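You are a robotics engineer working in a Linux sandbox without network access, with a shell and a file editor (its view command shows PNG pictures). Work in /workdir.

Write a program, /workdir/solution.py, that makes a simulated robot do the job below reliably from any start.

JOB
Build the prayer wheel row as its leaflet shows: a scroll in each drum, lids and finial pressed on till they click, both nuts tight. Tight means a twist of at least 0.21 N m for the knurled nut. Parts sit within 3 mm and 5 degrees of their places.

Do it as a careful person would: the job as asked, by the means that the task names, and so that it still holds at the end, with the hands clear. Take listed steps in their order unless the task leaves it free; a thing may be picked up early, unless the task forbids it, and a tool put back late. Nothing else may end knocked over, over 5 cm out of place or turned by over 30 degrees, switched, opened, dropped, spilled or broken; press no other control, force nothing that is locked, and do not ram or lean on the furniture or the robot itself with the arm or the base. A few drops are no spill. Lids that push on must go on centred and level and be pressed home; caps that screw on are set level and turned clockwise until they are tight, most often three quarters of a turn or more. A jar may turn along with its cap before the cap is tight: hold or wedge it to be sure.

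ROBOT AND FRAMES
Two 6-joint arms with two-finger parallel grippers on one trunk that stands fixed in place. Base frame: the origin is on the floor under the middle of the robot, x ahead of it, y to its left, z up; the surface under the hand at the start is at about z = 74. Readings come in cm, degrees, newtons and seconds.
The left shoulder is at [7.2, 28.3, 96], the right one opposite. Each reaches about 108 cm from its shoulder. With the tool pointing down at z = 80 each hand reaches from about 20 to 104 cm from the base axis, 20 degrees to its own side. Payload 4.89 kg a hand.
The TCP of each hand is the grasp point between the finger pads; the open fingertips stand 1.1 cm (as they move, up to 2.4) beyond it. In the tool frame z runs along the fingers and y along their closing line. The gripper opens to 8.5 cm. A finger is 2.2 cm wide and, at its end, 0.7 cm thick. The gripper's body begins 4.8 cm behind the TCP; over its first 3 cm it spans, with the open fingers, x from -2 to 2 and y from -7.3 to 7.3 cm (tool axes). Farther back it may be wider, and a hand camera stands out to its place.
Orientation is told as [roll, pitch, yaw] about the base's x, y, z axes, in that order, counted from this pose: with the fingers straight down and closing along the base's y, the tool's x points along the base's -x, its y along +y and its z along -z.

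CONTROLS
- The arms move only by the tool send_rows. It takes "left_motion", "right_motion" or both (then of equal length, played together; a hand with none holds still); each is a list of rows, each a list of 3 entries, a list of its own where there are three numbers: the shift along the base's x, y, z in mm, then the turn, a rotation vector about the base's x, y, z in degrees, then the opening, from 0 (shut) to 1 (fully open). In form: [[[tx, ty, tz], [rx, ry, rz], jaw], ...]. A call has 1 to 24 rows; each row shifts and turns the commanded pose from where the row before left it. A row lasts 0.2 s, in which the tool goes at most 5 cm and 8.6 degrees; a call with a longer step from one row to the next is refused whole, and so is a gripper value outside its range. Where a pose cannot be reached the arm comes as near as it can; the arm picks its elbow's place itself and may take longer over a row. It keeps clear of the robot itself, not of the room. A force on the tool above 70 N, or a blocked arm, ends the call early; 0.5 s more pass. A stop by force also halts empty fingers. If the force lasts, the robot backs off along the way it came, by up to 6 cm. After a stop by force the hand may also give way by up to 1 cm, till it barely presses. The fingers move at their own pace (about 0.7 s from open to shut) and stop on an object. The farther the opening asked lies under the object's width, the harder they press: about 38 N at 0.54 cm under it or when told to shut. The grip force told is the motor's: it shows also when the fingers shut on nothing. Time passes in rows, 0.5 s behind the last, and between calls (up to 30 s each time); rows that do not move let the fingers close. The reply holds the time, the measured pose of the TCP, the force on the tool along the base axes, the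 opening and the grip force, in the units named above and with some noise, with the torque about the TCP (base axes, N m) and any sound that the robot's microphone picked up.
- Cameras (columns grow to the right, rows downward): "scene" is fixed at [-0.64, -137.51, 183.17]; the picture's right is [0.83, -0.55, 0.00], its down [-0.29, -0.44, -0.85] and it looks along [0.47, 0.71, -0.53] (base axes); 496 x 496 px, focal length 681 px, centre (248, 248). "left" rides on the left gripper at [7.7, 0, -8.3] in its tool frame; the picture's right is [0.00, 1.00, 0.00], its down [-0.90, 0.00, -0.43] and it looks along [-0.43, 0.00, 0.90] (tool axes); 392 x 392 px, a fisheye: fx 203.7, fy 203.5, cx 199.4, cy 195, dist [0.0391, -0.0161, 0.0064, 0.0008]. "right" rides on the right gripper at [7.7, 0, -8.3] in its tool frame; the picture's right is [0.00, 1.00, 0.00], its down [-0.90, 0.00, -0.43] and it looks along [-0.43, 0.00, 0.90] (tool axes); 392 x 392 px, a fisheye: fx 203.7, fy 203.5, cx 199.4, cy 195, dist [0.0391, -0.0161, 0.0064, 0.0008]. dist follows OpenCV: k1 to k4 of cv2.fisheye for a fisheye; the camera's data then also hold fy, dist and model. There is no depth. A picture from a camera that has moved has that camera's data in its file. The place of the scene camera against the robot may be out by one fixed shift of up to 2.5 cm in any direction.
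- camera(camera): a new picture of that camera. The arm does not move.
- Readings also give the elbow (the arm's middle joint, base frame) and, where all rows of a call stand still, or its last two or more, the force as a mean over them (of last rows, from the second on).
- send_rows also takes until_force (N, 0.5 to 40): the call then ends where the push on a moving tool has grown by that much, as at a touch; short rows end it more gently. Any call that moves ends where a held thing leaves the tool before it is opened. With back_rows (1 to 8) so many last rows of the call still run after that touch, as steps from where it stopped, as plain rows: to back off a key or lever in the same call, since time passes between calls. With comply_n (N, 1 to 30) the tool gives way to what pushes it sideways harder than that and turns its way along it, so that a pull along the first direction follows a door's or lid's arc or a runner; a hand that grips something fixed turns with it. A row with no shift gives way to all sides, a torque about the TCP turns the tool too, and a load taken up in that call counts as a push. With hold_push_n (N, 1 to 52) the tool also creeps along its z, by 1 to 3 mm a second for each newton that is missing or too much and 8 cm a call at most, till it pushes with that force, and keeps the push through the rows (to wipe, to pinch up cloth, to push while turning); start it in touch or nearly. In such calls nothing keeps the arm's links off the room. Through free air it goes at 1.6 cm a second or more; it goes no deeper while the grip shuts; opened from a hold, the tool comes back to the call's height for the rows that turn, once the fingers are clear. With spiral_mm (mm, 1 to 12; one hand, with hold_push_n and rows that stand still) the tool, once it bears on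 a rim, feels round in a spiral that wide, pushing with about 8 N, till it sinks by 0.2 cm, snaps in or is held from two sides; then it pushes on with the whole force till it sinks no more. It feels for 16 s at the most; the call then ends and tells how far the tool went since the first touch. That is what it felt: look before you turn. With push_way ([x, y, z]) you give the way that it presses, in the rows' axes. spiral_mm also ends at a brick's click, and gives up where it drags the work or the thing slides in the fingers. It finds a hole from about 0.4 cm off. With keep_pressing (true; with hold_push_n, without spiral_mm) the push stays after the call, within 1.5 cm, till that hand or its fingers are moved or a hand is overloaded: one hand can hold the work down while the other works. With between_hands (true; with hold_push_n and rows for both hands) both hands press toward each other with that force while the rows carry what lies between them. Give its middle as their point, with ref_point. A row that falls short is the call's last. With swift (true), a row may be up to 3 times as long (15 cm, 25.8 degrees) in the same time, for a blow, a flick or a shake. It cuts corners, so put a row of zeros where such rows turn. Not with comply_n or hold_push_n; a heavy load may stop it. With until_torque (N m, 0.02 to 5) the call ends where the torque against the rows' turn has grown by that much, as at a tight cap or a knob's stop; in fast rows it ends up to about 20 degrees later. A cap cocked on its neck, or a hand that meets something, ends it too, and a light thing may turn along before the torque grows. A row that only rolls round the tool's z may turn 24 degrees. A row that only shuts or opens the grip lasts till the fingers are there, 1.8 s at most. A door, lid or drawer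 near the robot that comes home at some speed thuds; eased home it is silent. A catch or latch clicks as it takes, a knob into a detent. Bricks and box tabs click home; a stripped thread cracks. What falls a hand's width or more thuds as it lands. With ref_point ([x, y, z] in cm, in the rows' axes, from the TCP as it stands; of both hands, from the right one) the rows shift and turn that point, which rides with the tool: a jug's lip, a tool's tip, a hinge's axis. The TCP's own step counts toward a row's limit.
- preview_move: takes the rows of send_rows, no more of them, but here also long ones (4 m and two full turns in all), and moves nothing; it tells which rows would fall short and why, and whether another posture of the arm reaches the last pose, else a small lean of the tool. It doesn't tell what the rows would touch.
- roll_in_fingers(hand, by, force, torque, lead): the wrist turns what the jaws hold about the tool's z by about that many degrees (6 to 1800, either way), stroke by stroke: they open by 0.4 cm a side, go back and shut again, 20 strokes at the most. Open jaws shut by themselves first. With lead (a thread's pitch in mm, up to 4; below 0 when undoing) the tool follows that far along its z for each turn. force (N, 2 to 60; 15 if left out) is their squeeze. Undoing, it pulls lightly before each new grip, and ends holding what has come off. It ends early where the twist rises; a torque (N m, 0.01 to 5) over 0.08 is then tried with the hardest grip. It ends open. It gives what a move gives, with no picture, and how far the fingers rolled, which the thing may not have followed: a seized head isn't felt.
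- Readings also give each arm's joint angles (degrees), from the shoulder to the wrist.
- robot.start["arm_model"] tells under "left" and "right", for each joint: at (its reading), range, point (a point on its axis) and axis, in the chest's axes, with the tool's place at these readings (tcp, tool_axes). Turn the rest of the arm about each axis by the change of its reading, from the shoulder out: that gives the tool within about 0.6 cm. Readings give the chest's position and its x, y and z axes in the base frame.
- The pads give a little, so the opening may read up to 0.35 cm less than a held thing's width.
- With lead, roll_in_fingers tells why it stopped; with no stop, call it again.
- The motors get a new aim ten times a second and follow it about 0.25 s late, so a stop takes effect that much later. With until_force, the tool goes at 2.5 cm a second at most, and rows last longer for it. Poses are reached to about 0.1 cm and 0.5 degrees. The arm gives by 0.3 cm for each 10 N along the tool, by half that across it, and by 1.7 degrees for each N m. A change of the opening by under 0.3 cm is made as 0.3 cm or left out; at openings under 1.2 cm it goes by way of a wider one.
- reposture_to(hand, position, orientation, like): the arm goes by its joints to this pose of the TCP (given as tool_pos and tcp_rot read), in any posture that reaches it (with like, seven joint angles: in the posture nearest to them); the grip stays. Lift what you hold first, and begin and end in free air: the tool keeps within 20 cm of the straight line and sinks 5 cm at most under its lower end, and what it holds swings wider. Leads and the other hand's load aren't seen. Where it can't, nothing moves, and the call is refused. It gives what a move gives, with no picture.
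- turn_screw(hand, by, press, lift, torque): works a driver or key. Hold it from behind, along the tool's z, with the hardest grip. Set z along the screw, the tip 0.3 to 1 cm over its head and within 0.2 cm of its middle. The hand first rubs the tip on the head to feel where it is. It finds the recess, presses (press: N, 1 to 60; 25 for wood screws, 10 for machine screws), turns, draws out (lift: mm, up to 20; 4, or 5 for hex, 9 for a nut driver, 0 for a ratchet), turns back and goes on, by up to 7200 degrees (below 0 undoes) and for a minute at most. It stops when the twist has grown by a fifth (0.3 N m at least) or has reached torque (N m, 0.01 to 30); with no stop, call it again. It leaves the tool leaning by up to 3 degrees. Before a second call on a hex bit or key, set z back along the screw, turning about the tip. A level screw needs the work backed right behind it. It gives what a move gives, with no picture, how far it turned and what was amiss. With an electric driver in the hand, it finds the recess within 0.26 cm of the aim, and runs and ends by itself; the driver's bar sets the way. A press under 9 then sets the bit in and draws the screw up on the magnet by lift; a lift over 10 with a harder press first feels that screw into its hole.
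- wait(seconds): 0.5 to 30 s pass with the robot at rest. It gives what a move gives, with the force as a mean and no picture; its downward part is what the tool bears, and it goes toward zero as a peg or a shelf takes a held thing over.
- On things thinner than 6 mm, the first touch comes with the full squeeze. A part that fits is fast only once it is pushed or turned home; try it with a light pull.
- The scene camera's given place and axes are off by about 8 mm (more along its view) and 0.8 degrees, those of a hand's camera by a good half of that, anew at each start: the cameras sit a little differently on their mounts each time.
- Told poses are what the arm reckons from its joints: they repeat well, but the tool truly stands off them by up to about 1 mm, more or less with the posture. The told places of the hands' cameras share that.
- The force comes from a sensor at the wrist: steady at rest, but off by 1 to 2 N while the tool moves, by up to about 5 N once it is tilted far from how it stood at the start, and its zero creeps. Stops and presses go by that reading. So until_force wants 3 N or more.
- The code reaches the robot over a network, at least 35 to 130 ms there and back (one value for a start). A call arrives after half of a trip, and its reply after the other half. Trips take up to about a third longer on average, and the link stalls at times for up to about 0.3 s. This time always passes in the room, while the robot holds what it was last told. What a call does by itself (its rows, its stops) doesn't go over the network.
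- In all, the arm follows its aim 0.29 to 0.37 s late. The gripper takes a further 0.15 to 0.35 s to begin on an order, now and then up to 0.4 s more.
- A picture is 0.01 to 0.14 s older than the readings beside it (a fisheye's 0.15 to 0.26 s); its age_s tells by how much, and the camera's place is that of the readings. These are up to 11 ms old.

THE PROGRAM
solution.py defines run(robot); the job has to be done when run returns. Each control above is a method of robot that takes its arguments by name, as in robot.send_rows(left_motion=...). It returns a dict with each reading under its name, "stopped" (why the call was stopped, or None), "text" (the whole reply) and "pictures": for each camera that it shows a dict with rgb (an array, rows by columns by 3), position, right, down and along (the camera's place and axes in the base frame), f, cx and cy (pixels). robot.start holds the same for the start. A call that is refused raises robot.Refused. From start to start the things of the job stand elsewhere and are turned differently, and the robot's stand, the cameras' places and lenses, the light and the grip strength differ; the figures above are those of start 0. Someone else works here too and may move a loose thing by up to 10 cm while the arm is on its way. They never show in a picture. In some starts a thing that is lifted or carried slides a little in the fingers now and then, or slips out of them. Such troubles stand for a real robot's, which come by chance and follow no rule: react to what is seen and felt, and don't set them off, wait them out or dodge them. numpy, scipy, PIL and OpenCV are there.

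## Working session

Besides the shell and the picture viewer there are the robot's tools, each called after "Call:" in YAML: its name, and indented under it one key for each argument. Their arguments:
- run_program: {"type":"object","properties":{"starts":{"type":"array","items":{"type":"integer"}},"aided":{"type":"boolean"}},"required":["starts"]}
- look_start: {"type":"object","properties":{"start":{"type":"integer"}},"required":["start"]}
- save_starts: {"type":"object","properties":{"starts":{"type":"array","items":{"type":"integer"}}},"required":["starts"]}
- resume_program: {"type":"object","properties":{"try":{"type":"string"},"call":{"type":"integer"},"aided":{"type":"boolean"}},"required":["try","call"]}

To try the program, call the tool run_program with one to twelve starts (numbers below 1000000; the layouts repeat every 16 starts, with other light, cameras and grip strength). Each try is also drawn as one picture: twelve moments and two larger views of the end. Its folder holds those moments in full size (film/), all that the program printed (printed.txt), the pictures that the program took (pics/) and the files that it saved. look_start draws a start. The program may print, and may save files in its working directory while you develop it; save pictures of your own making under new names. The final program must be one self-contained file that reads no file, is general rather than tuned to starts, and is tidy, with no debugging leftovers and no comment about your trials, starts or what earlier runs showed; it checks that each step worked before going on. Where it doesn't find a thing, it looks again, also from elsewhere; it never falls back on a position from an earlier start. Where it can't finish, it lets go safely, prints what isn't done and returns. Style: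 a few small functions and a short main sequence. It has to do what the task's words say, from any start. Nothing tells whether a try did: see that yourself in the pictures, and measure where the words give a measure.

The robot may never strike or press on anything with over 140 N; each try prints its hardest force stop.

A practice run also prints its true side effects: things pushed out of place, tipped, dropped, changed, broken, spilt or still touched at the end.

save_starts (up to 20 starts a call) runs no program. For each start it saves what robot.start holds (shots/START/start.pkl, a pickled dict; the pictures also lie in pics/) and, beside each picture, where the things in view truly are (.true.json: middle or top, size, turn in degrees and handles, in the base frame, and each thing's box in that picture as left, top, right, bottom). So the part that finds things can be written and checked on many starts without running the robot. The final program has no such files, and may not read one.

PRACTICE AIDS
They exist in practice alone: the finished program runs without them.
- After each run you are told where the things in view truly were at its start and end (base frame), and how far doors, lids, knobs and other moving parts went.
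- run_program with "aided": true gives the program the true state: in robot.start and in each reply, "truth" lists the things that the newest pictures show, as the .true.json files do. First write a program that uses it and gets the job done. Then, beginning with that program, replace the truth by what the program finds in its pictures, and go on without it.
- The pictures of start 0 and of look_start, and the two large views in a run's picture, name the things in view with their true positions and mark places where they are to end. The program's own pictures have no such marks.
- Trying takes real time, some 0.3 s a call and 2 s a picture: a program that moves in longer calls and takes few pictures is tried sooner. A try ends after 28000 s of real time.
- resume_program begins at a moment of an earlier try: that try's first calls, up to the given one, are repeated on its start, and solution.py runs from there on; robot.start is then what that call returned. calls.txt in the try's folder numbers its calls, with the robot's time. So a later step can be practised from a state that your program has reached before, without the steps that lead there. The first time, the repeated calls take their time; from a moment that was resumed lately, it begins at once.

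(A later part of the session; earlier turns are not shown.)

Call:
run_program:
  starts: [100,102,103,104,105,108,109,110,111,113,115,117]

```text
start 100: the program ran to its end; ended at 1470 s after 494 calls; force stops 0; side effects: none; picture: runs/023_start100/film.png
truly, at the start (base frame, cm): bearing collar middle [58.7, 11.0, 74.6], turned -63.0 degrees; copper drum middle [72.2, 12.8, 76.6], turned -154.0 degrees; prayer scroll middle [93.3, 0.3, 75.9], turned 56.0 degrees; bearing collar middle [97.9, -17.5, 74.6], turned 171.0 degrees; copper drum middle [65.8, -8.6, 76.6], turned -154.0 degrees; prayer scroll middle [88.7, 24.7, 75.9], turned 16.0 degrees; bearing collar middle [89.3, -35.8, 74.6], turned 144.0 degrees; copper drum middle [55.9, 23.6, 76.6], turned 104.0 degrees; prayer scroll middle [75.1, 21.1, 75.9], turned -42.0 degrees; turned post middle [60.4, -33.1, 78.5], turned 174.0 degrees; turned post middle [73.8, -15.7, 78.5], turned 114.0 degrees; top beam middle [70.5, -34.9, 75.1], turned -91.0 degrees; ridged roof middle [80.1, -34.6, 76.2], turned -90.0 degrees; drum lid middle [93.7, 35.6, 75.4], turned -70.0 degrees; drum lid middle [95.3, 15.0, 75.4], turned 138.0 degrees; drum lid middle [75.5, 28.2, 75.4], turned 180.0 degrees
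truly, at the end (base frame, cm): copper drum middle [83.0, 0.0, 80.2], turned 176.0 degrees; copper drum middle [83.0, -7.0, 80.2], turned -144.0 degrees; copper drum middle [83.1, -14.0, 80.2], turned 107.0 degrees; turned post middle [82.9, -19.8, 80.9], turned -126.0 degrees; turned post middle [82.9, 5.7, 80.9], turned 86.0 degrees; top beam middle [82.9, -7.1, 86.5], turned 90.0 degrees; ridged roof middle [82.9, -7.0, 89.0], turned -90.0 degrees; drum lid middle [83.0, -7.0, 83.6], turned -101.0 degrees; drum lid middle [83.1, -14.0, 83.6], turned 121.0 degrees; drum lid middle [83.0, 0.0, 83.6], turned 160.0 degrees; knurled nut middle [83.0, 5.8, 88.0], turned 112.0 degrees; knurled nut middle [83.0, -19.8, 88.0], turned -80.0 degrees; roof finial middle [82.9, -7.0, 92.1], turned -151.0 degrees
Mishap: the lid was not gripped.
The prayer wheel row is built.

start 102: the program ran to its end; ended at 1959 s after 724 calls; force stops 1, the hardest at 70 N; side effects: none; picture: runs/023_start102/film.png
truly, at the start (base frame, cm): bearing collar middle [61.6, 6.2, 74.6], turned 76.0 degrees; copper drum middle [72.7, 5.3, 76.6], turned -64.0 degrees; prayer scroll middle [104.9, 34.0, 75.9], turned -22.0 degrees; bearing collar middle [71.8, -13.2, 74.6], turned 14.0 degrees; copper drum middle [57.0, 25.4, 76.6], turned -173.0 degrees; prayer scroll middle [67.9, 15.7, 75.9], turned 31.0 degrees; bearing collar middle [59.9, -23.8, 74.6], turned -64.0 degrees; copper drum middle [84.0, 11.1, 76.6], turned 165.0 degrees; prayer scroll middle [97.7, -9.7, 75.9], turned -135.0 degrees; turned post middle [64.1, -17.5, 78.5], turned -126.0 degrees; turned post middle [94.1, -47.1, 78.5], turned 126.0 degrees; top beam middle [71.3, -46.5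, 75.1], turned -91.0 degrees; ridged roof middle [82.6, -47.2, 76.2], turned -106.0 degrees; drum lid middle [81.3, 22.8, 75.4], turned 122.0 degrees; drum lid middle [100.8, 22.1, 75.4], turned 169.0 degrees; drum lid middle [78.2, 38.8, 75.4], turned 149.0 degrees
truly, at the end (base frame, cm): copper drum middle [83.0, -11.9, 80.2], turned -64.0 degrees; copper drum middle [83.0, -18.9, 80.2], turned 162.0 degrees; copper drum middle [83.0, -4.9, 80.2], turned 113.0 degrees; turned post middle [82.9, -24.7, 80.9], turned -76.0 degrees; turned post middle [82.9, 0.9, 80.9], turned -156.0 degrees; top beam middle [82.9, -12.1, 86.5], turned 90.0 degrees; ridged roof middle [82.9, -12.0, 89.0], turned -90.0 degrees; drum lid middle [83.0, -11.9, 83.6], turned 78.0 degrees; drum lid middle [83.0, -18.9, 83.6], turned 158.0 degrees; drum lid middle [83.0, -4.9, 83.6], turned 103.0 degrees; knurled nut middle [83.0, -24.8, 88.0], turned 159.0 degrees; knurled nut middle [83.0, 0.8, 88.0], turned 66.0 degrees; roof finial middle [82.9, -12.0, 92.1], turned -56.0 degrees
Mishap: the right arm was stopped on its way.
Mishap: the drum is not in the fingers.
Mishap: the scroll has slid in the fingers.
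Mishap: the left arm was stopped on its way.
Mishap: the left arm was stopped on its way.
Mishap: the right arm was stopped on its way.
Mishap: no scroll can be reached.
Mishap: the left arm was stopped on its way.
Mishap: the left arm was stopped on its way.
Mishap: the lid has slid in the fingers.
Mishap: the right arm was stopped on its way.
The prayer wheel row is built.

start 103: the program ran to its end; ended at 1528 s after 549 calls; force stops 0; side effects: none; picture: runs/023_start103/film.png
truly, at the start (base frame, cm): bearing collar middle [59.6, 20.3, 74.6], turned -139.0 degrees; copper drum middle [76.8, 56.4, 76.6], turned 41.0 degrees; prayer scroll middle [68.7, 11.5, 75.9], turned -78.0 degrees; bearing collar middle [66.3, -2.6, 74.6], turned -131.0 degrees; copper drum middle [94.4, 49.1, 76.6], turned 170.0 degrees; prayer scroll middle [68.1, 31.6, 75.9], turned -173.0 degrees; bearing collar middle [64.3, -10.6, 74.6], turned -119.0 degrees; copper drum middle [57.3, 41.6, 76.6], turned -101.0 degrees; prayer scroll middle [93.5, 34.6, 75.9], turned -17.0 degrees; turned post middle [91.0, 5.8, 78.5], turned -37.0 degrees; turned post middle [75.4, 2.2, 78.5], turned 73.0 degrees; top beam middle [73.0, -29.0, 75.1], turned -90.0 degrees; ridged roof middle [89.7, -27.2, 76.2], turned 157.0 degrees; drum lid middle [76.1, 36.9, 75.4], turned -76.0 degrees; drum lid middle [80.4, 24.5, 75.4], turned 42.0 degrees; drum lid middle [108.7, 30.3, 75.4], turned -175.0 degrees
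truly, at the end (base frame, cm): copper drum middle [83.0, 3.1, 80.2], turned -22.0 degrees; copper drum middle [82.9, -3.9, 80.2], turned 121.0 degrees; copper drum middle [82.9, 10.1, 80.2], turned -160.0 degrees; turned post middle [83.0, -9.7, 80.9], turned -72.0 degrees; turned post middle [83.0, 15.8, 80.9], turned 52.0 degrees; top beam middle [83.0, 3.1, 86.5], turned 90.0 degrees; ridged roof middle [83.0, 3.1, 89.0], turned -90.0 degrees; drum lid middle [82.9, 10.1, 83.6], turned -105.0 degrees; drum lid middle [83.0, 3.1, 83.6], turned 11.0 degrees; drum lid middle [82.9, -3.9, 83.6], turned -178.0 degrees; knurled nut middle [82.9, 15.9, 88.0], turned 94.0 degrees; knurled nut middle [82.9, -9.7, 88.0], turned 66.0 degrees; roof finial middle [83.0, 3.1, 92.1], turned 142.0 degrees
Mishap: the left arm was stopped on its way.
Mishap: the left arm was stopped on its way.
Mishap: the left arm was stopped on its way.
Mishap: the left arm was stopped on its way.
The prayer wheel row is built.

start 104: the program ran to its end; ended at 2116 s after 788 calls; force stops 0; side effects: none; picture: runs/023_start104/film.png
truly, at the start (base frame, cm): bearing collar middle [73.8, 9.6, 74.6], turned 21.0 degrees; copper drum middle [84.5, 32.1, 76.6], turned -129.0 degrees; prayer scroll middle [92.2, 12.1, 75.9], turned -141.0 degrees; bearing collar middle [86.9, -27.7, 74.6], turned 90.0 degrees; copper drum middle [71.5, 20.5, 76.6], turned -109.0 degrees; prayer scroll middle [57.5, 37.5, 75.9], turned 50.0 degrees; bearing collar middle [74.1, 0.1, 74.6], turned 62.0 degrees; copper drum middle [53.2, 9.8, 76.6], turned 110.0 degrees; prayer scroll middle [99.9, 32.6, 75.9], turned -112.0 degrees; turned post middle [86.6, -41.4, 78.5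], turned 161.0 degrees; turned post middle [75.1, -8.4, 78.5], turned -69.0 degrees; top beam middle [74.1, -33.2, 75.1], turned -93.0 degrees; ridged roof middle [60.9, -38.0, 76.2], turned -128.0 degrees; drum lid middle [91.2, 21.7, 75.4], turned -173.0 degrees; drum lid middle [53.6, 21.6, 75.4], turned -123.0 degrees; drum lid middle [76.5, 42.3, 75.4], turned -152.0 degrees
truly, at the end (base frame, cm): copper drum middle [83.1, -9.0, 80.2], turned -2.0 degrees; copper drum middle [83.1, -2.1, 80.2], turned -141.0 degrees; copper drum middle [83.0, 4.9, 80.2], turned 93.0 degrees; turned post middle [83.0, 10.8, 80.9], turned -139.0 degrees; turned post middle [83.1, -14.8, 80.9], turned -28.0 degrees; top beam middle [83.0, -1.9, 86.5], turned 90.0 degrees; ridged roof middle [83.1, -1.9, 89.0], turned -90.0 degrees; drum lid middle [83.1, -9.0, 83.6], turned 178.0 degrees; drum lid middle [83.0, 4.9, 83.6], turned -132.0 degrees; drum lid middle [83.1, -2.1, 83.6], turned -177.0 degrees; knurled nut middle [83.0, 10.8, 88.0], turned 32.0 degrees; knurled nut middle [83.1, -14.8, 88.0], turned 69.0 degrees; roof finial middle [83.1, -1.9, 92.1], turned 85.0 degrees
Mishap: the right arm was stopped on its way.
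Mishap: the left arm was stopped on its way.
Mishap: the left arm was stopped on its way.
Mishap: the left arm was stopped on its way.
Mishap: the left arm was stopped on its way.
Mishap: the left arm was stopped on its way.
Mishap: the left arm was stopped on its way.
Mishap: the left arm was stopped on its way.
Mishap: the left arm was stopped on its way.
Mishap: the nut has slid in the fingers.
The prayer wheel row is built.

start 105: the program ran to its end; ended at 1531 s after 507 calls; force stops 0; side effects: none; picture: runs/023_start105/film.png
truly, at the start (base frame, cm): bearing collar middle [76.4, -31.0, 74.6], turned 60.0 degrees; copper drum middle [78.8, 17.3, 76.6], turned -7.0 degrees; prayer scroll middle [78.6, 28.3, 75.9], turned -161.0 degrees; bearing collar middle [86.0, 10.6, 74.6], turned 134.0 degrees; copper drum middle [54.1, 7.7, 76.6], turned -137.0 degrees; prayer scroll middle [94.3, 0.4, 75.9], turned 9.0 degrees; bearing collar middle [57.9, -26.1, 74.6], turned 12.0 degrees; copper drum middle [65.3, 20.0, 76.6], turned -46.0 degrees; prayer scroll middle [74.5, 37.6, 75.9], turned 41.0 degrees; turned post middle [103.7, -48.6, 78.5], turned 56.0 degrees; turned post middle [85.4, -43.9, 78.5], turned -90.0 degrees; top beam middle [67.6, -31.6, 75.1], turned -91.0 degrees; ridged roof middle [76.9, -47.9, 76.2], turned -78.0 degrees; drum lid middle [72.0, 4.0, 75.4], turned -42.0 degrees; drum lid middle [94.6, 22.3, 75.4], turned -101.0 degrees; drum lid middle [100.7, 33.6, 75.4], turned 29.0 degrees
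truly, at the end (base frame, cm): copper drum middle [83.1, -5.0, 80.2], turned -57.0 degrees; copper drum middle [83.0, -12.0, 80.2], turned -145.0 degrees; copper drum middle [83.0, -19.1, 80.2], turned -46.0 degrees; turned post middle [83.1, 0.8, 80.9], turned 127.0 degrees; turned post middle [82.9, -24.8, 80.9], turned -7.0 degrees; top beam middle [83.0, -12.1, 86.5], turned 89.0 degrees; ridged roof middle [83.0, -12.0, 89.0], turned 90.0 degrees; drum lid middle [83.0, -19.1, 83.6], turned -68.0 degrees; drum lid middle [83.1, -5.0, 83.6], turned -138.0 degrees; drum lid middle [83.0, -12.0, 83.6], turned -13.0 degrees; knurled nut middle [82.9, -24.8, 88.0], turned -111.0 degrees; knurled nut middle [83.1, 0.8, 88.0], turned -126.0 degrees; roof finial middle [83.0, -12.0, 92.1], turned -92.0 degrees
Mishap: the drum was not gripped.
The prayer wheel row is built.

start 108: the program ran to its end; ended at 694 s after 266 calls; force stops 0; side effects: none; picture: runs/023_start108/film.png
truly, at the start (base frame, cm): bearing collar middle [54.1, -20.0, 74.6], turned -35.0 degrees; copper drum middle [62.8, 7.3, 76.6], turned 10.0 degrees; prayer scroll middle [96.3, 2.3, 75.9], turned 4.0 degrees; bearing collar middle [74.5, 4.3, 74.6], turned 169.0 degrees; copper drum middle [54.0, 11.0, 76.6], turned -153.0 degrees; prayer scroll middle [52.7, 26.5, 75.9], turned -8.0 degrees; bearing collar middle [91.8, -17.6, 74.6], turned 97.0 degrees; copper drum middle [71.1, 12.6, 76.6], turned 58.0 degrees; prayer scroll middle [84.8, 26.1, 75.9], turned 87.0 degrees; turned post middle [86.5, -48.4, 78.5], turned 146.0 degrees; turned post middle [93.2, -41.4, 78.5], turned -127.0 degrees; top beam middle [72.2, -29.8, 75.1], turned -88.0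 degrees; ridged roof middle [82.4, -30.3, 76.2], turned -94.0 degrees; drum lid middle [62.3, 19.5, 75.4], turned 169.0 degrees; drum lid middle [91.3, 50.6, 75.4], turned 123.0 degrees; drum lid middle [93.8, 29.8, 75.4], turned 160.0 degrees
truly, at the end (base frame, cm): bearing collar middle [93.3, -24.3, 77.9], turned 4.0 degrees; copper drum middle [62.8, 7.3, 76.6], turned 10.0 degrees; prayer scroll middle [96.3, 2.3, 75.9], turned 4.0 degrees; bearing collar middle [91.4, -10.5, 79.0], turned 172.0 degrees; copper drum middle [54.0, 11.0, 76.6], turned -153.0 degrees; prayer scroll middle [52.7, 26.5, 75.9], turned -8.0 degrees; bearing collar middle [92.3, -17.4, 78.5], turned 93.0 degrees; copper drum middle [71.1, 12.6, 76.6], turned 58.0 degrees; prayer scroll middle [84.8, 26.1, 75.9], turned 87.0 degrees; turned post middle [86.5, -48.4, 78.5], turned 146.0 degrees; turned post middle [93.2, -41.4, 78.5], turned -127.0 degrees; top beam middle [72.2, -29.8, 75.1], turned -88.0 degrees; ridged roof middle [82.4, -30.3, 76.2], turned -94.0 degrees; drum lid middle [62.3, 19.5, 75.4], turned 169.0 degrees; drum lid middle [91.3, 50.6, 75.4], turned 123.0 degrees; drum lid middle [93.8, 29.8, 75.4], turned 160.0 degrees
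Mishap: the collar does not go on.
Mishap: no collar can be found.
Mishap: no collar can be found.
Mishap: no collar can be found.
Giving up: there is no way on with the collar.
Not done: 1 x collar not put on; 3 x drum not put on; 3 x scroll not put on; 3 x lid not put on; 2 x post not put on; 1 x beam not put on; 2 x nut not put on; 1 x roof not put on; 1 x finial not put on.

start 109: the program ran to its end; ended at 1639 s after 582 calls; force stops 0; side effects: none; picture: runs/023_start109/film.png
truly, at the start (base frame, cm): bearing collar middle [91.0, -1.5, 74.6], turned 144.0 degrees; copper drum middle [98.2, 40.6, 76.6], turned 9.0 degrees; prayer scroll middle [54.3, 7.5, 75.9], turned 95.0 degrees; bearing collar middle [71.6, 13.9, 74.6], turned 89.0 degrees; copper drum middle [71.8, 24.3, 76.6], turned 44.0 degrees; prayer scroll middle [71.1, 32.5, 75.9], turned -87.0 degrees; bearing collar middle [55.7, -9.9, 74.6], turned -36.0 degrees; copper drum middle [83.4, 50.5, 76.6], turned -168.0 degrees; prayer scroll middle [109.8, 24.5, 75.9], turned -83.0 degrees; turned post middle [59.6, -16.0, 78.5], turned -170.0 degrees; turned post middle [92.4, -17.9, 78.5], turned 118.0 degrees; top beam middle [71.2, -25.4, 75.1], turned -85.0 degrees; ridged roof middle [79.7, -25.1, 76.2], turned -89.0 degrees; drum lid middle [80.5, 25.1, 75.4], turned 12.0 degrees; drum lid middle [70.6, 43.5, 75.4], turned -110.0 degrees; drum lid middle [82.0, 40.2, 75.4], turned -109.0 degrees
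truly, at the end (base frame, cm): copper drum middle [83.1, -3.9, 80.2], turned -42.0 degrees; copper drum middle [83.0, 10.1, 80.2], turned 4.0 degrees; copper drum middle [83.1, 3.1, 80.2], turned 130.0 degrees; turned post middle [83.1, -9.7, 80.9], turned -119.0 degrees; turned post middle [83.0, 15.8, 80.9], turned 173.0 degrees; top beam middle [82.9, 3.1, 86.5], turned 90.0 degrees; ridged roof middle [82.9, 3.2, 89.0], turned -90.0 degrees; drum lid middle [83.1, -3.9, 83.6], turned 2.0 degrees; drum lid middle [83.0, 10.1, 83.6], turned -132.0 degrees; drum lid middle [83.1, 3.1, 83.6], turned -133.0 degrees; knurled nut middle [83.1, -9.8, 88.0], turned 93.0 degrees; knurled nut middle [83.0, 15.8, 88.0], turned 7.0 degrees; roof finial middle [82.9, 3.2, 92.1], turned -85.0 degrees
Mishap: the left arm was stopped on its way.
Mishap: the left arm was stopped on its way.
Mishap: the scroll was not gripped.
Mishap: the right arm was stopped on its way.
Mishap: the right arm was stopped on its way.
The prayer wheel row is built.

start 110: the program ran to its end; ended at 1379 s after 470 calls; force stops 0; side effects: none; picture: runs/023_start110/film.png
truly, at the start (base frame, cm): bearing collar middle [70.5, 24.3, 74.6], turned -75.0 degrees; copper drum middle [73.3, 15.3, 76.6], turned -111.0 degrees; prayer scroll middle [104.9, 36.1, 75.9], turned -92.0 degrees; bearing collar middle [60.7, 8.3, 74.6], turned -85.0 degrees; copper drum middle [78.8, 37.7, 76.6], turned 149.0 degrees; prayer scroll middle [90.7, 46.4, 75.9], turned 132.0 degrees; bearing collar middle [91.9, 16.6, 74.6], turned -139.0 degrees; copper drum middle [57.8, 41.2, 76.6], turned 85.0 degrees; prayer scroll middle [94.7, 37.4, 75.9], turned 30.0 degrees;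 turned post middle [101.5, -25.3, 78.5], turned -65.0 degrees; turned post middle [92.9, -2.9, 78.5], turned 130.0 degrees; top beam middle [80.7, -28.4, 75.1], turned -65.0 degrees; ridged roof middle [54.5, -11.5, 76.2], turned 77.0 degrees; drum lid middle [93.6, 27.0, 75.4], turned 96.0 degrees; drum lid middle [95.2, 8.9, 75.4], turned -138.0 degrees; drum lid middle [71.3, 53.7, 75.4], turned -160.0 degrees
truly, at the end (base frame, cm): copper drum middle [83.0, 14.9, 80.2], turned -141.0 degrees; copper drum middle [83.1, 1.0, 80.2], turned 97.0 degrees; copper drum middle [83.0, 8.0, 80.2], turned 44.0 degrees; turned post middle [83.0, 20.8, 80.9], turned 4.0 degrees; turned post middle [83.0, -4.8, 80.9], turned 161.0 degrees; top beam middle [83.0, 7.9, 86.5], turned 90.0 degrees; ridged roof middle [83.1, 7.9, 89.0], turned 90.0 degrees; drum lid middle [83.0, 8.0, 83.6], turned 73.0 degrees; drum lid middle [83.1, 1.0, 83.6], turned -87.0 degrees; drum lid middle [83.0, 14.9, 83.6], turned 176.0 degrees; knurled nut middle [83.0, -4.8, 88.0], turned -176.0 degrees; knurled nut middle [83.0, 20.8, 88.0], turned -27.0 degrees; roof finial middle [83.1, 7.9, 92.1], turned -120.0 degrees
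The prayer wheel row is built.

start 111: the program ran to its end; ended at 1216 s after 425 calls; force stops 0; side effects: none; picture: runs/023_start111/film.png
truly, at the start (base frame, cm): bearing collar middle [44.2, -60.7, 74.6], turned -127.0 degrees; copper drum middle [68.5, -25.7, 76.6], turned 170.0 degrees; prayer scroll middle [82.6, -7.6, 75.9], turned -85.0 degrees; bearing collar middle [76.7, -62.9, 74.6], turned 14.0 degrees; copper drum middle [99.0, -9.2, 76.6], turned 123.0 degrees; prayer scroll middle [66.6, 0.3, 75.9], turned -154.0 degrees; bearing collar middle [55.5, -36.3, 74.6], turned 152.0 degrees; copper drum middle [37.9, -40.8, 76.6], turned 156.0 degrees; prayer scroll middle [58.9, -2.5, 75.9], turned -99.0 degrees; turned post middle [77.0, -84.7, 78.5], turned 156.0 degrees; turned post middle [83.0, -91.9, 78.5], turned 19.0 degrees; top beam middle [57.2, -74.8, 75.1], turned -92.0 degrees; ridged roof middle [64.8, -74.2, 76.2], turned -93.0 degrees; drum lid middle [59.6, -12.9, 75.4], turned -82.0 degrees; drum lid middle [79.8, -37.7, 75.4], turned -15.0 degrees; drum lid middle [53.9, -23.0, 75.4], turned 39.0 degrees
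truly, at the end (base frame, cm): bearing collar middle [68.0, -53.9, 77.0], turned -116.0 degrees; copper drum middle [67.9, -46.9, 80.2], turned 121.0 degrees; prayer scroll middle [67.9, -39.9, 80.1], turned -143.0 degrees; copper drum middle [67.9, -53.9, 80.2], turned 52.0 degrees; prayer scroll middle [68.0, -54.0, 80.1], turned 159.0 degrees; bearing collar middle [67.9, -46.9, 77.0], turned 144.0 degrees; copper drum middle [68.0, -39.8, 80.2], turned 117.0 degrees; prayer scroll middle [67.8, -46.8, 80.1], turned -129.0 degrees; turned post middle [67.9, -59.7, 80.9], turned 143.0 degrees; turned post middle [68.0, -34.1, 80.9], turned -3.0 degrees; top beam middle [68.0, -46.9, 86.5], turned -90.0 degrees; ridged roof middle [67.9, -46.9, 89.0], turned 90.0 degrees; drum lid middle [68.0, -39.8, 83.6], turned -112.0 degrees; drum lid middle [67.9, -53.9, 83.6], turned 3.0 degrees; drum lid middle [67.9, -46.9, 83.6], turned 3.0 degrees; knurled nut middle [67.9, -34.1, 88.0], turned 28.0 degrees
Mishap: the collar was not gripped.
The prayer wheel row is built.

start 113: the program ran to its end; ended at 1417 s after 481 calls; force stops 0; side effects: none; picture: runs/023_start113/film.png
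truly, at the start (base frame, cm): bearing collar middle [95.6, 7.9, 74.6], turned -105.0 degrees; copper drum middle [93.9, 23.0, 76.6], turned -116.0 degrees; prayer scroll middle [68.3, 38.4, 75.9], turned -170.0 degrees; bearing collar middle [69.6, -2.0, 74.6], turned 88.0 degrees; copper drum middle [58.5, 15.1, 76.6], turned 49.0 degrees; prayer scroll middle [111.2, 44.8, 75.9], turned 100.0 degrees; bearing collar middle [77.9, 29.0, 74.6], turned -3.0 degrees; copper drum middle [92.6, 44.0, 76.6], turned -102.0 degrees; prayer scroll middle [86.1, 28.7, 75.9], turned -153.0 degrees; turned post middle [86.1, -24.2, 78.5], turned -113.0 degrees; turned post middle [97.1, -4.5, 78.5], turned -26.0 degrees; top beam middle [64.6, -21.8, 75.1], turned -176.0 degrees; ridged roof middle [78.9, -43.1, 76.2], turned -145.0 degrees; drum lid middle [95.1, 32.0, 75.4], turned 70.0 degrees; drum lid middle [74.6, 60.0, 75.4], turned 80.0 degrees; drum lid middle [84.7, 62.5, 75.4], turned 54.0 degrees
truly, at the end (base frame, cm): copper drum middle [83.0, 0.9, 80.2], turned -138.0 degrees; copper drum middle [82.9, 7.9, 80.2], turned 30.0 degrees; copper drum middle [82.9, 14.9, 80.2], turned -152.0 degrees; turned post middle [82.9, -4.9, 80.9], turned -53.0 degrees; turned post middle [82.9, 20.8, 80.9], turned 13.0 degrees; top beam middle [82.9, 7.9, 86.5], turned 90.0 degrees; ridged roof middle [83.0, 7.8, 89.0], turned -90.0 degrees; drum lid middle [83.0, 0.9, 83.6], turned 48.0 degrees; drum lid middle [82.9, 14.9, 83.6], turned 47.0 degrees; drum lid middle [82.9, 7.9, 83.6], turned 13.0 degrees; knurled nut middle [82.9, -4.8, 88.0], turned -107.0 degrees; knurled nut middle [82.9, 20.8, 88.0], turned 86.0 degrees; roof finial middle [83.0, 7.8, 92.1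], turned 106.0 degrees
The prayer wheel row is built.

start 115: the program ran to its end; ended at 1474 s after 504 calls; force stops 0; side effects: none; picture: runs/023_start115/film.png
truly, at the start (base frame, cm): bearing collar middle [67.2, -7.8, 74.6], turned 152.0 degrees; copper drum middle [63.1, 21.0, 76.6], turned -73.0 degrees; prayer scroll middle [93.5, 7.1, 75.9], turned -44.0 degrees; bearing collar middle [66.9, -17.0, 74.6], turned 152.0 degrees; copper drum middle [92.2, 17.0, 76.6], turned -155.0 degrees; prayer scroll middle [93.3, 27.5, 75.9], turned 14.0 degrees; bearing collar middle [65.6, -25.4, 74.6], turned 13.0 degrees; copper drum middle [91.9, 44.2, 76.6], turned 95.0 degrees; prayer scroll middle [65.1, 34.5, 75.9], turned 147.0 degrees; turned post middle [59.6, -30.5, 78.5], turned -151.0 degrees; turned post middle [65.4, -30.3, 78.5], turned -175.0 degrees; top beam middle [100.3, -30.7, 75.1], turned -87.0 degrees; ridged roof middle [87.6, -30.0, 76.2], turned -86.0 degrees; drum lid middle [80.9, 37.4, 75.4], turned -176.0 degrees; drum lid middle [68.9, 1.0, 75.4], turned -135.0 degrees; drum lid middle [78.1, 22.3, 75.4], turned 72.0 degrees
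truly, at the end (base frame, cm): copper drum middle [83.0, 5.0, 80.2], turned -104.0 degrees; copper drum middle [83.0, -9.0, 80.2], turned 175.0 degrees; copper drum middle [83.0, -2.0, 80.2], turned 46.0 degrees; turned post middle [83.0, -14.8, 80.9], turned -98.0 degrees; turned post middle [82.9, 10.8, 80.9], turned 156.0 degrees; top beam middle [82.9, -2.0, 86.5], turned -90.0 degrees; ridged roof middle [83.0, -1.9, 89.0], turned 90.0 degrees; drum lid middle [83.0, 5.0, 83.6], turned 149.0 degrees; drum lid middle [83.0, -9.0, 83.6], turned -136.0 degrees; drum lid middle [83.0, -2.0, 83.6], turned 48.0 degrees; knurled nut middle [83.0, -14.8, 88.0], turned -93.0 degrees; knurled nut middle [82.9, 10.8, 88.0], turned 159.0 degrees; roof finial middle [83.0, -1.9, 92.1], turned -98.0 degrees
Mishap: the left arm was stopped on its way.
The prayer wheel row is built.

start 117: the program ran to its end; ended at 1383 s after 489 calls; force stops 0; side effects: none; picture: runs/023_start117/film.png
truly, at the start (base frame, cm): bearing collar middle [72.4, 30.0, 74.6], turned 60.0 degrees; copper drum middle [68.7, 42.9, 76.6], turned -9.0 degrees; prayer scroll middle [94.0, 24.4, 75.9], turned -118.0 degrees; bearing collar middle [74.4, -5.9, 74.6], turned -2.0 degrees; copper drum middle [53.9, 29.0, 76.6], turned -21.0 degrees; prayer scroll middle [71.4, 7.7, 75.9], turned 78.0 degrees; bearing collar middle [66.1, 22.2, 74.6], turned 152.0 degrees; copper drum middle [58.4, 20.1, 76.6], turned -19.0 degrees; prayer scroll middle [89.8, 50.0, 75.9], turned -77.0 degrees; turned post middle [69.4, 1.7, 78.5], turned -176.0 degrees; turned post middle [94.9, 9.3, 78.5], turned -110.0 degrees; top beam middle [62.9, -16.3, 75.1], turned -88.0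 degrees; ridged roof middle [82.3, -26.5, 76.2], turned 124.0 degrees; drum lid middle [84.8, 27.3, 75.4], turned 91.0 degrees; drum lid middle [72.3, 59.8, 75.4], turned -41.0 degrees; drum lid middle [98.2, 43.5, 75.4], turned 89.0 degrees
truly, at the end (base frame, cm): copper drum middle [83.1, 0.9, 80.2], turned -55.0 degrees; copper drum middle [83.0, 7.9, 80.2], turned -49.0 degrees; copper drum middle [83.1, 14.9, 80.2], turned -48.0 degrees; turned post middle [83.0, 20.8, 80.9], turned 142.0 degrees; turned post middle [83.0, -4.9, 80.9], turned -118.0 degrees; top beam middle [83.1, 7.9, 86.5], turned -90.0 degrees; ridged roof middle [83.1, 7.8, 89.0], turned -90.0 degrees; drum lid middle [83.0, 7.9, 83.6], turned 121.0 degrees; drum lid middle [83.1, 14.9, 83.6], turned -87.0 degrees; drum lid middle [83.1, 0.9, 83.6], turned 52.0 degrees; knurled nut middle [83.0, -4.9, 88.0], turned 78.0 degrees; knurled nut middle [83.0, 20.7, 88.0], turned 174.0 degrees; roof finial middle [83.1, 7.8, 92.1], turned -85.0 degrees
Mishap: the roof was not gripped.
The prayer wheel row is built.
```

View /workdir/runs/023_start108/film.png

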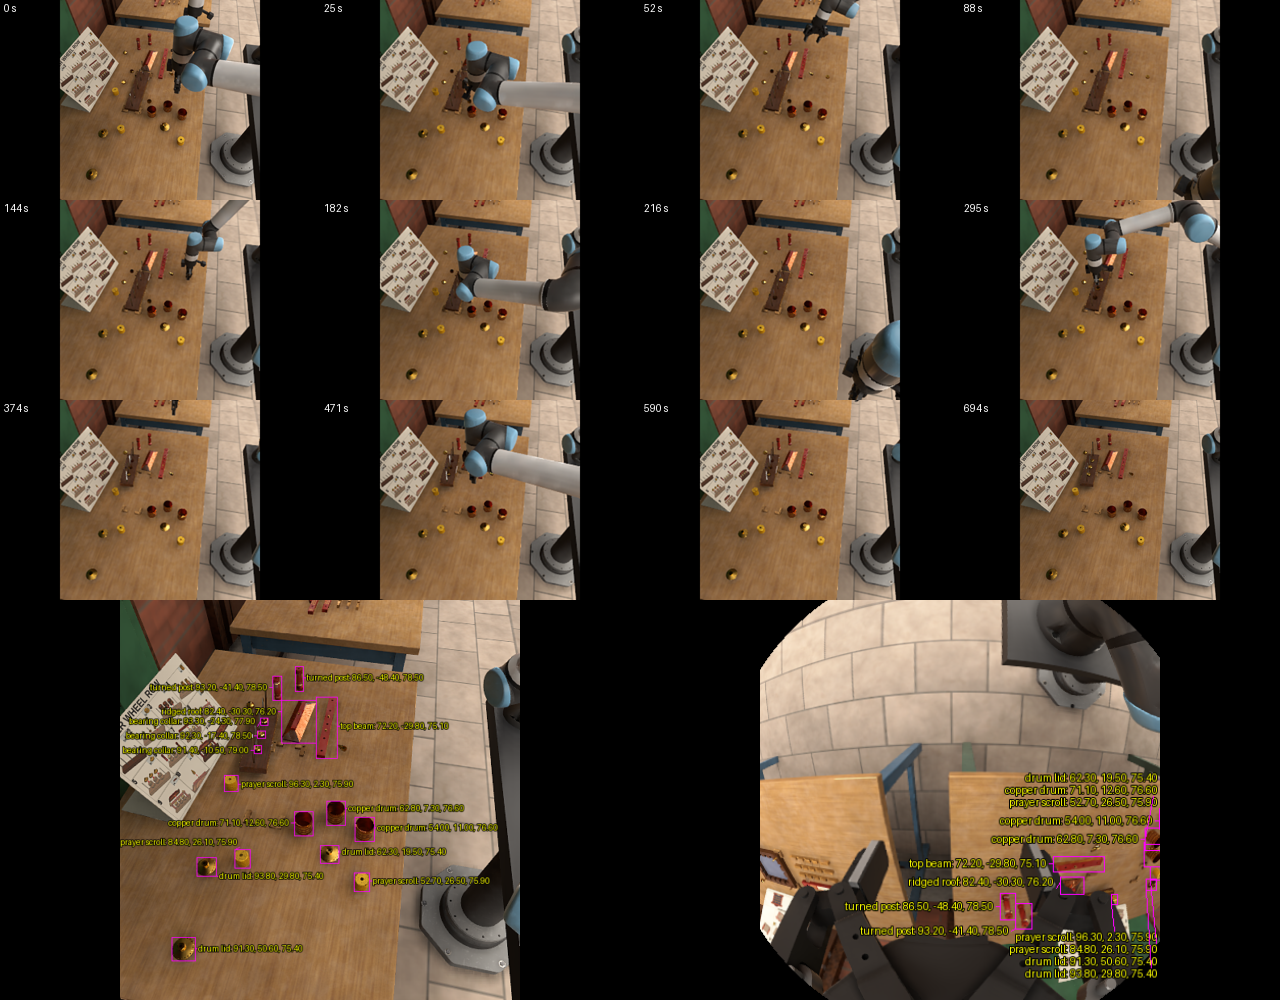

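```bash
cd /workdir/runs/023_start108 && ls; sed -n '84,116p' calls.txt | cut -c1-230; ls pics | sed -n '1,400p' | grep png | tr '\n' ' ' | cut -c1-900
```

```text
calls.txt
film
film.png
pics
printed.txt
solution.py
84 206.8 s send_rows
85 208.5 s send_rows
86 210.5 s send_rows
87 210.6 s camera
88 216.4 s send_rows
89 218.6 s send_rows
90 224.2 s send_rows
91 226.5 s send_rows
92 226.6 s camera
93 228.0 s send_rows
94 233.6 s send_rows
95 234.7 s send_rows
96 236.5 s send_rows
97 236.6 s camera
98 238.3 s send_rows
99 241.5 s send_rows
100 241.6 s camera
101 243.0 s send_rows
102 244.4 s send_rows
103 249.3 s send_rows
104 266.7 s send_rows
105 267.9 s send_rows
106 276.6 s send_rows
107 277.9 s send_rows
108 295.2 s send_rows
109 297.0 s send_rows
110 298.4 s send_rows
111 301.6 s send_rows
112 302.9 s send_rows
113 304.1 s send_rows
114 305.9 s send_rows
115 307.7 s send_rows
116 313.5 s send_rows
000_left.png 000_right.png 000_scene.png 005_left.png 008_left.png 010_left.png 013_left.png 015_left.png 018_left.png 025_right.png 027_right.png 030_right.png 032_right.png 035_right.png 037_right.png 044_left.png 046_left.png 049_left.png 051_left.png 057_right.png 059_right.png 062_right.png 064_right.png 067_right.png 073_right.png 077_right.png 085_right.png 092_left.png 098_left.png 101_left.png 109_left.png 115_right.png 121_right.png 125_right.png 145_right.png 148_right.png 151_right.png 157_left.png 159_left.png 162_left.png 164_left.png 168_right.png 171_right.png 173_right.png 175_right.png 180_left.png 182_left.png 184_left.png 186_left.png 191_right.png 193_right.png 195_right.png 197_right.png 200_right.png 204_right.png 207_right.png 213_left.png 215_left.png 217_left.png 219_left.png 224_right.png 226_right.png 228_right.png 230_right.png 235_left.png 237_left.png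 239_l
```

```bash
cd /workdir && cat src/80_job.py
```

```text
# ---------------------------------------------------------------- handling a part

def held_as(tool, thing):
    """The thing in the tool's frame, as the pads centre and align it."""
    pose = np.linalg.inv(tool) @ thing.pose
    return Thing(thing.kind, pose_at(pose[:3, 3] * (1, 0, 1), spin(Y, heading(pose[[2, 0], 2]))))


def foot_height(arm):
    return arm.carried.point[2] - TABLE


def check_grip(arm):
    if not arm.holding:
        raise Trouble(f"the {arm.load.kind.name} is not in the fingers")


def let_go(arm, rise):
    if arm.load:
        arm.grip(min(1.0, (arm.opening + GAPE) / 8.5))
    arm.load = None
    arm.rise(rise)


def look_at(bench, arm, thing):
    """Finds a loose thing anew from close by and takes it off the list."""
    bench.forget(thing)
    for found in confirm([thing], [arm.look()], bench.things) + [thing] * (thing in bench.fresh):
        if norm(found.middle - thing.middle) < 1:
            return found
    raise Trouble(f"the {thing.kind.name} is not where it was")


def pick_up(bench, plan):
    """Grips a part and lifts it; returns a view of it in the fingers."""
    arm, step = plan.arm, plan.step
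    arm.jaw = (plan.width + GAPE) / 8.5
    bench.travel(arm, shifted(plan.pick, Z * LOOK))
    thing = look_at(bench, arm, plan.thing)
    pick = thing.pose @ np.linalg.inv(plan.thing.pose) @ plan.pick
    arm.move(shifted(pick, Z * (LOOK - 1)))
    arm.lower(arm.pose[2, 3] - pick[2, 3], 6)
    if arm.pose[2, 3] < pick[2, 3] + 0.3:
        arm.grip(step.jaw)
        arm.load = held_as(arm.pose, thing)
    if not arm.holding or plan.place is not None and abs(arm.opening - step.width) > 0.35:
        bench.failed.append(plan.pick)
        let_go(arm, LOOK)
        raise Trouble(f"the {step.kind.name} was not gripped")
    view = arm.look()
    thing, _ = fit(arm.carried, [view], bench.things, ON_TABLE[:2], doubt=0.05)
    arm.load = Thing(step.kind, np.linalg.inv(arm.pose) @ thing.pose)
    arm.rise(LOOK)
    return view


def set_down(bench, arm, pose):
    """Sets the held part down on the table, with the tool at about the given pose."""
    bench.travel(arm, shifted(pose, Z * LOOK))
    check_grip(arm)
    arm.lower(LOOK + 1.5, 4)
    bench.last_seen = arm.carried.middle
    let_go(arm, LOOK)


def line_up(bench, plan, gripped):
    """Brings the held part just over its rod, pegs or pin."""
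    arm, step = plan.arm, plan.step
    yaw = round(heading(plan.put[:, 1]) - heading(bench.base.pose[:, 1]), -1)

    def tool_at(height):
        return bench.at(plan.place, height) @ pose_at(0 * Z, spin(Z, yaw)) @ np.linalg.inv(arm.load.pose)

    bench.travel(arm, tool_at(step.tip + 1.5))
    check_grip(arm)
    view = arm.look()
    if step.kind is not FINIAL and has_slid(arm.load, gripped, view):  # stood up, the finial glints differently
        raise Trouble(f"the {step.kind.name} has slid in the fingers")
    freedoms = ON_TABLE * [[1], [1], [0.05]]
    bench.base, _ = fit(bench.base, [view], [arm.carried] + bench.loose, freedoms, (3, 2, 1.2), 0.03)
    arm.move(tool_at(step.tip + 0.9))
    arm.move(tool_at(step.tip + 0.5))


def thread(arm, step):
    """Takes the held part down its rod, pegs or pin, feeling for them where it catches."""
    depth = step.stop if step.stop > step.seat + 1 else step.stop - 0.5
    for _ in range(3):
        arm.lower(foot_height(arm) - depth, 5)
        if foot_height(arm) < step.seat - 0.4:
            raise Trouble(f"the {step.kind.name} does not meet its seat")
        if foot_height(arm) < step.stop + 0.25 or not arm.holding:
            return
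        arm.rest(4, hold_push_n=8, spiral_mm=4, push_way=[0, 0, -1])
    raise Trouble(f"the {step.kind.name} does not go on")


def screw_tight(arm):
    """Runs a nut down its thread; returns whether it has come tight there."""
    rolled = 0
    for _ in range(5):
        stopped = arm.order("roll_in_fingers", hand=arm.name, by=720, force=20, torque=0.3, lead=1.0)
        rolled += abs(arm.reply["fingers rolled"])
        if "torque asked" in str(stopped):
            return rolled > 720
    return False


def press(bench, step, arm, pose):
    """Presses a part down from above, harder and harder till it clicks."""
    clicks, arm.jaw = arm.clicks, (step.width + GAPE) / 8.5 if step.kind is LID else 0
    bench.travel(arm, shifted(pose, Z * 2.5))
    arm.lower(arm.pose[2, 3] - pose[2, 3], 6)
    arm.grip(0)
    for force in (20, 35, 50):
        if arm.clicks == clicks:
            arm.rest(8, hold_push_n=force, push_way=[0, 0, -1])
    if step.kind is LID:
        arm.grip((step.width + GAPE) / 8.5)
    arm.rise(LOOK)
    return arm.clicks > clicks


def check_seat(bench, plan):
    """Looks whether a part is in its place and, if it does not show there, whether it lies beside it."""
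    thing = Thing(plan.step.kind, bench.at(plan.place, plan.step.seat))
    arm = min(bench.arms, key=lambda arm: norm(arm.pose[:3, 3] - thing.middle))
    if likeness(thing, [arm.look()], []) > 0.1:
        return True
    bench.last_seen = thing.middle
    bench.find_missing(thing.kind)
    if not bench.missing(thing.kind):
        raise Trouble(f"the {thing.kind.name} has not stayed in its place")
    return False


def press_home(bench, plan):
    """Presses a part home with one hand or the other; returns whether it has clicked."""
    step = plan.step
    for lean, arm in itertools.product((0, 0, 8), sorted(bench.arms, key=lambda arm: arm is not plan.arm)):
        poses = turned_round(step.kind, bench.at(plan.place, step.seat + 0.3), grip_on(step, lean, step.press))
        _, pose = bench.room(arm).best(filter(bench.untried, poses), step.width + GAPE, 2.5)
        if pose is not None:
            with suppress(Trouble):
                if press(bench, step, arm, pose):
                    return True
            bench.failed.append(pose)
            check_seat(bench, plan)
    return False


def put_on(bench, plan, gripped):
    """Puts the held part in its place and makes it fast there."""
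    arm, step, clicks = plan.arm, plan.step, plan.arm.clicks
    line_up(bench, plan, gripped)
    thread(arm, step)
    fast = step.kind is not NUT or screw_tight(arm)
    let_go(arm, step.tip + 2 - foot_height(arm))
    fast &= check_seat(bench, plan)
    if step.press and arm.clicks == clicks:
        fast = press_home(bench, plan)
    if not fast:
        bench.doubts.append(f"a {step.kind.name} may not be home")
    bench.todo[step.kind].remove(plan.place)
    bench.base = Thing(bench.base.kind.joined(step.kind, plan.place, step.seat), bench.base.pose)


def empty_hand(bench, plan):
    """After a mishap, sets back a part that is still held, or notes where it was lost."""
    arm = plan.arm
    if arm.holding:
        arm.rise(max(1, plan.step.tip + 2 - foot_height(arm)))
        set_down(bench, arm, plan.pick)
    elif arm.load:
        bench.last_seen = arm.carried.middle
        let_go(arm, 3)


# ---------------------------------------------------------------- the job

def next_plan(bench, step, make_plan, last):
    """Clears up after the last plan, looks for what is missing, and plans anew."""
    for _ in range(3):
        try:
            if last:
                empty_hand(bench, last)
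            for kind in filter(bench.missing, dict.fromkeys([(last.step if last else step).kind, step.kind])):
                bench.find_missing(kind)
            return make_plan(bench, step)
        except Trouble as trouble:
            print(f"Mishap: {trouble}.")
    raise Trouble(f"there is no way on with the {step.kind.name}")


def work(bench, step, make_plan):
    """Follows plans for a step till none is left."""
    plan = None
    for _ in range(24):
        plan = next_plan(bench, step, make_plan, plan)
        if plan is None:
            return
        try:
            gripped = pick_up(bench, plan)
            if plan.place is None:
                set_down(bench, plan.arm, plan.put)
            else:
                put_on(bench, plan, gripped)
        except Trouble as trouble:
            print(f"Mishap: {trouble}.")
    raise Trouble(f"there were too many mishaps with the {step.kind.name}")


def clear_hands(bench):
    for arm in bench.arms:
        with suppress(Trouble):
            if arm.holding:
                arm.lower(foot_height(arm) + 0.5, 4)
                let_go(arm, LOOK)
            bench.park(arm)


def run(robot):
    bench = Bench(robot)
    try:
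        bench.take_stock()
        work(bench, STEPS[-1], plan_to_lay_out)
        for step in STEPS:
            work(bench, step, plan_to_build)
    except Trouble as trouble:
        print(f"Giving up: {trouble}.")
    clear_hands(bench)
    left = [f"{len(places)} x {kind.name} not put on" for kind, places in bench.todo.items() if places] + bench.doubts
    print("Not done: " + "; ".join(left) + "." if left else "The prayer wheel row is built.")
```

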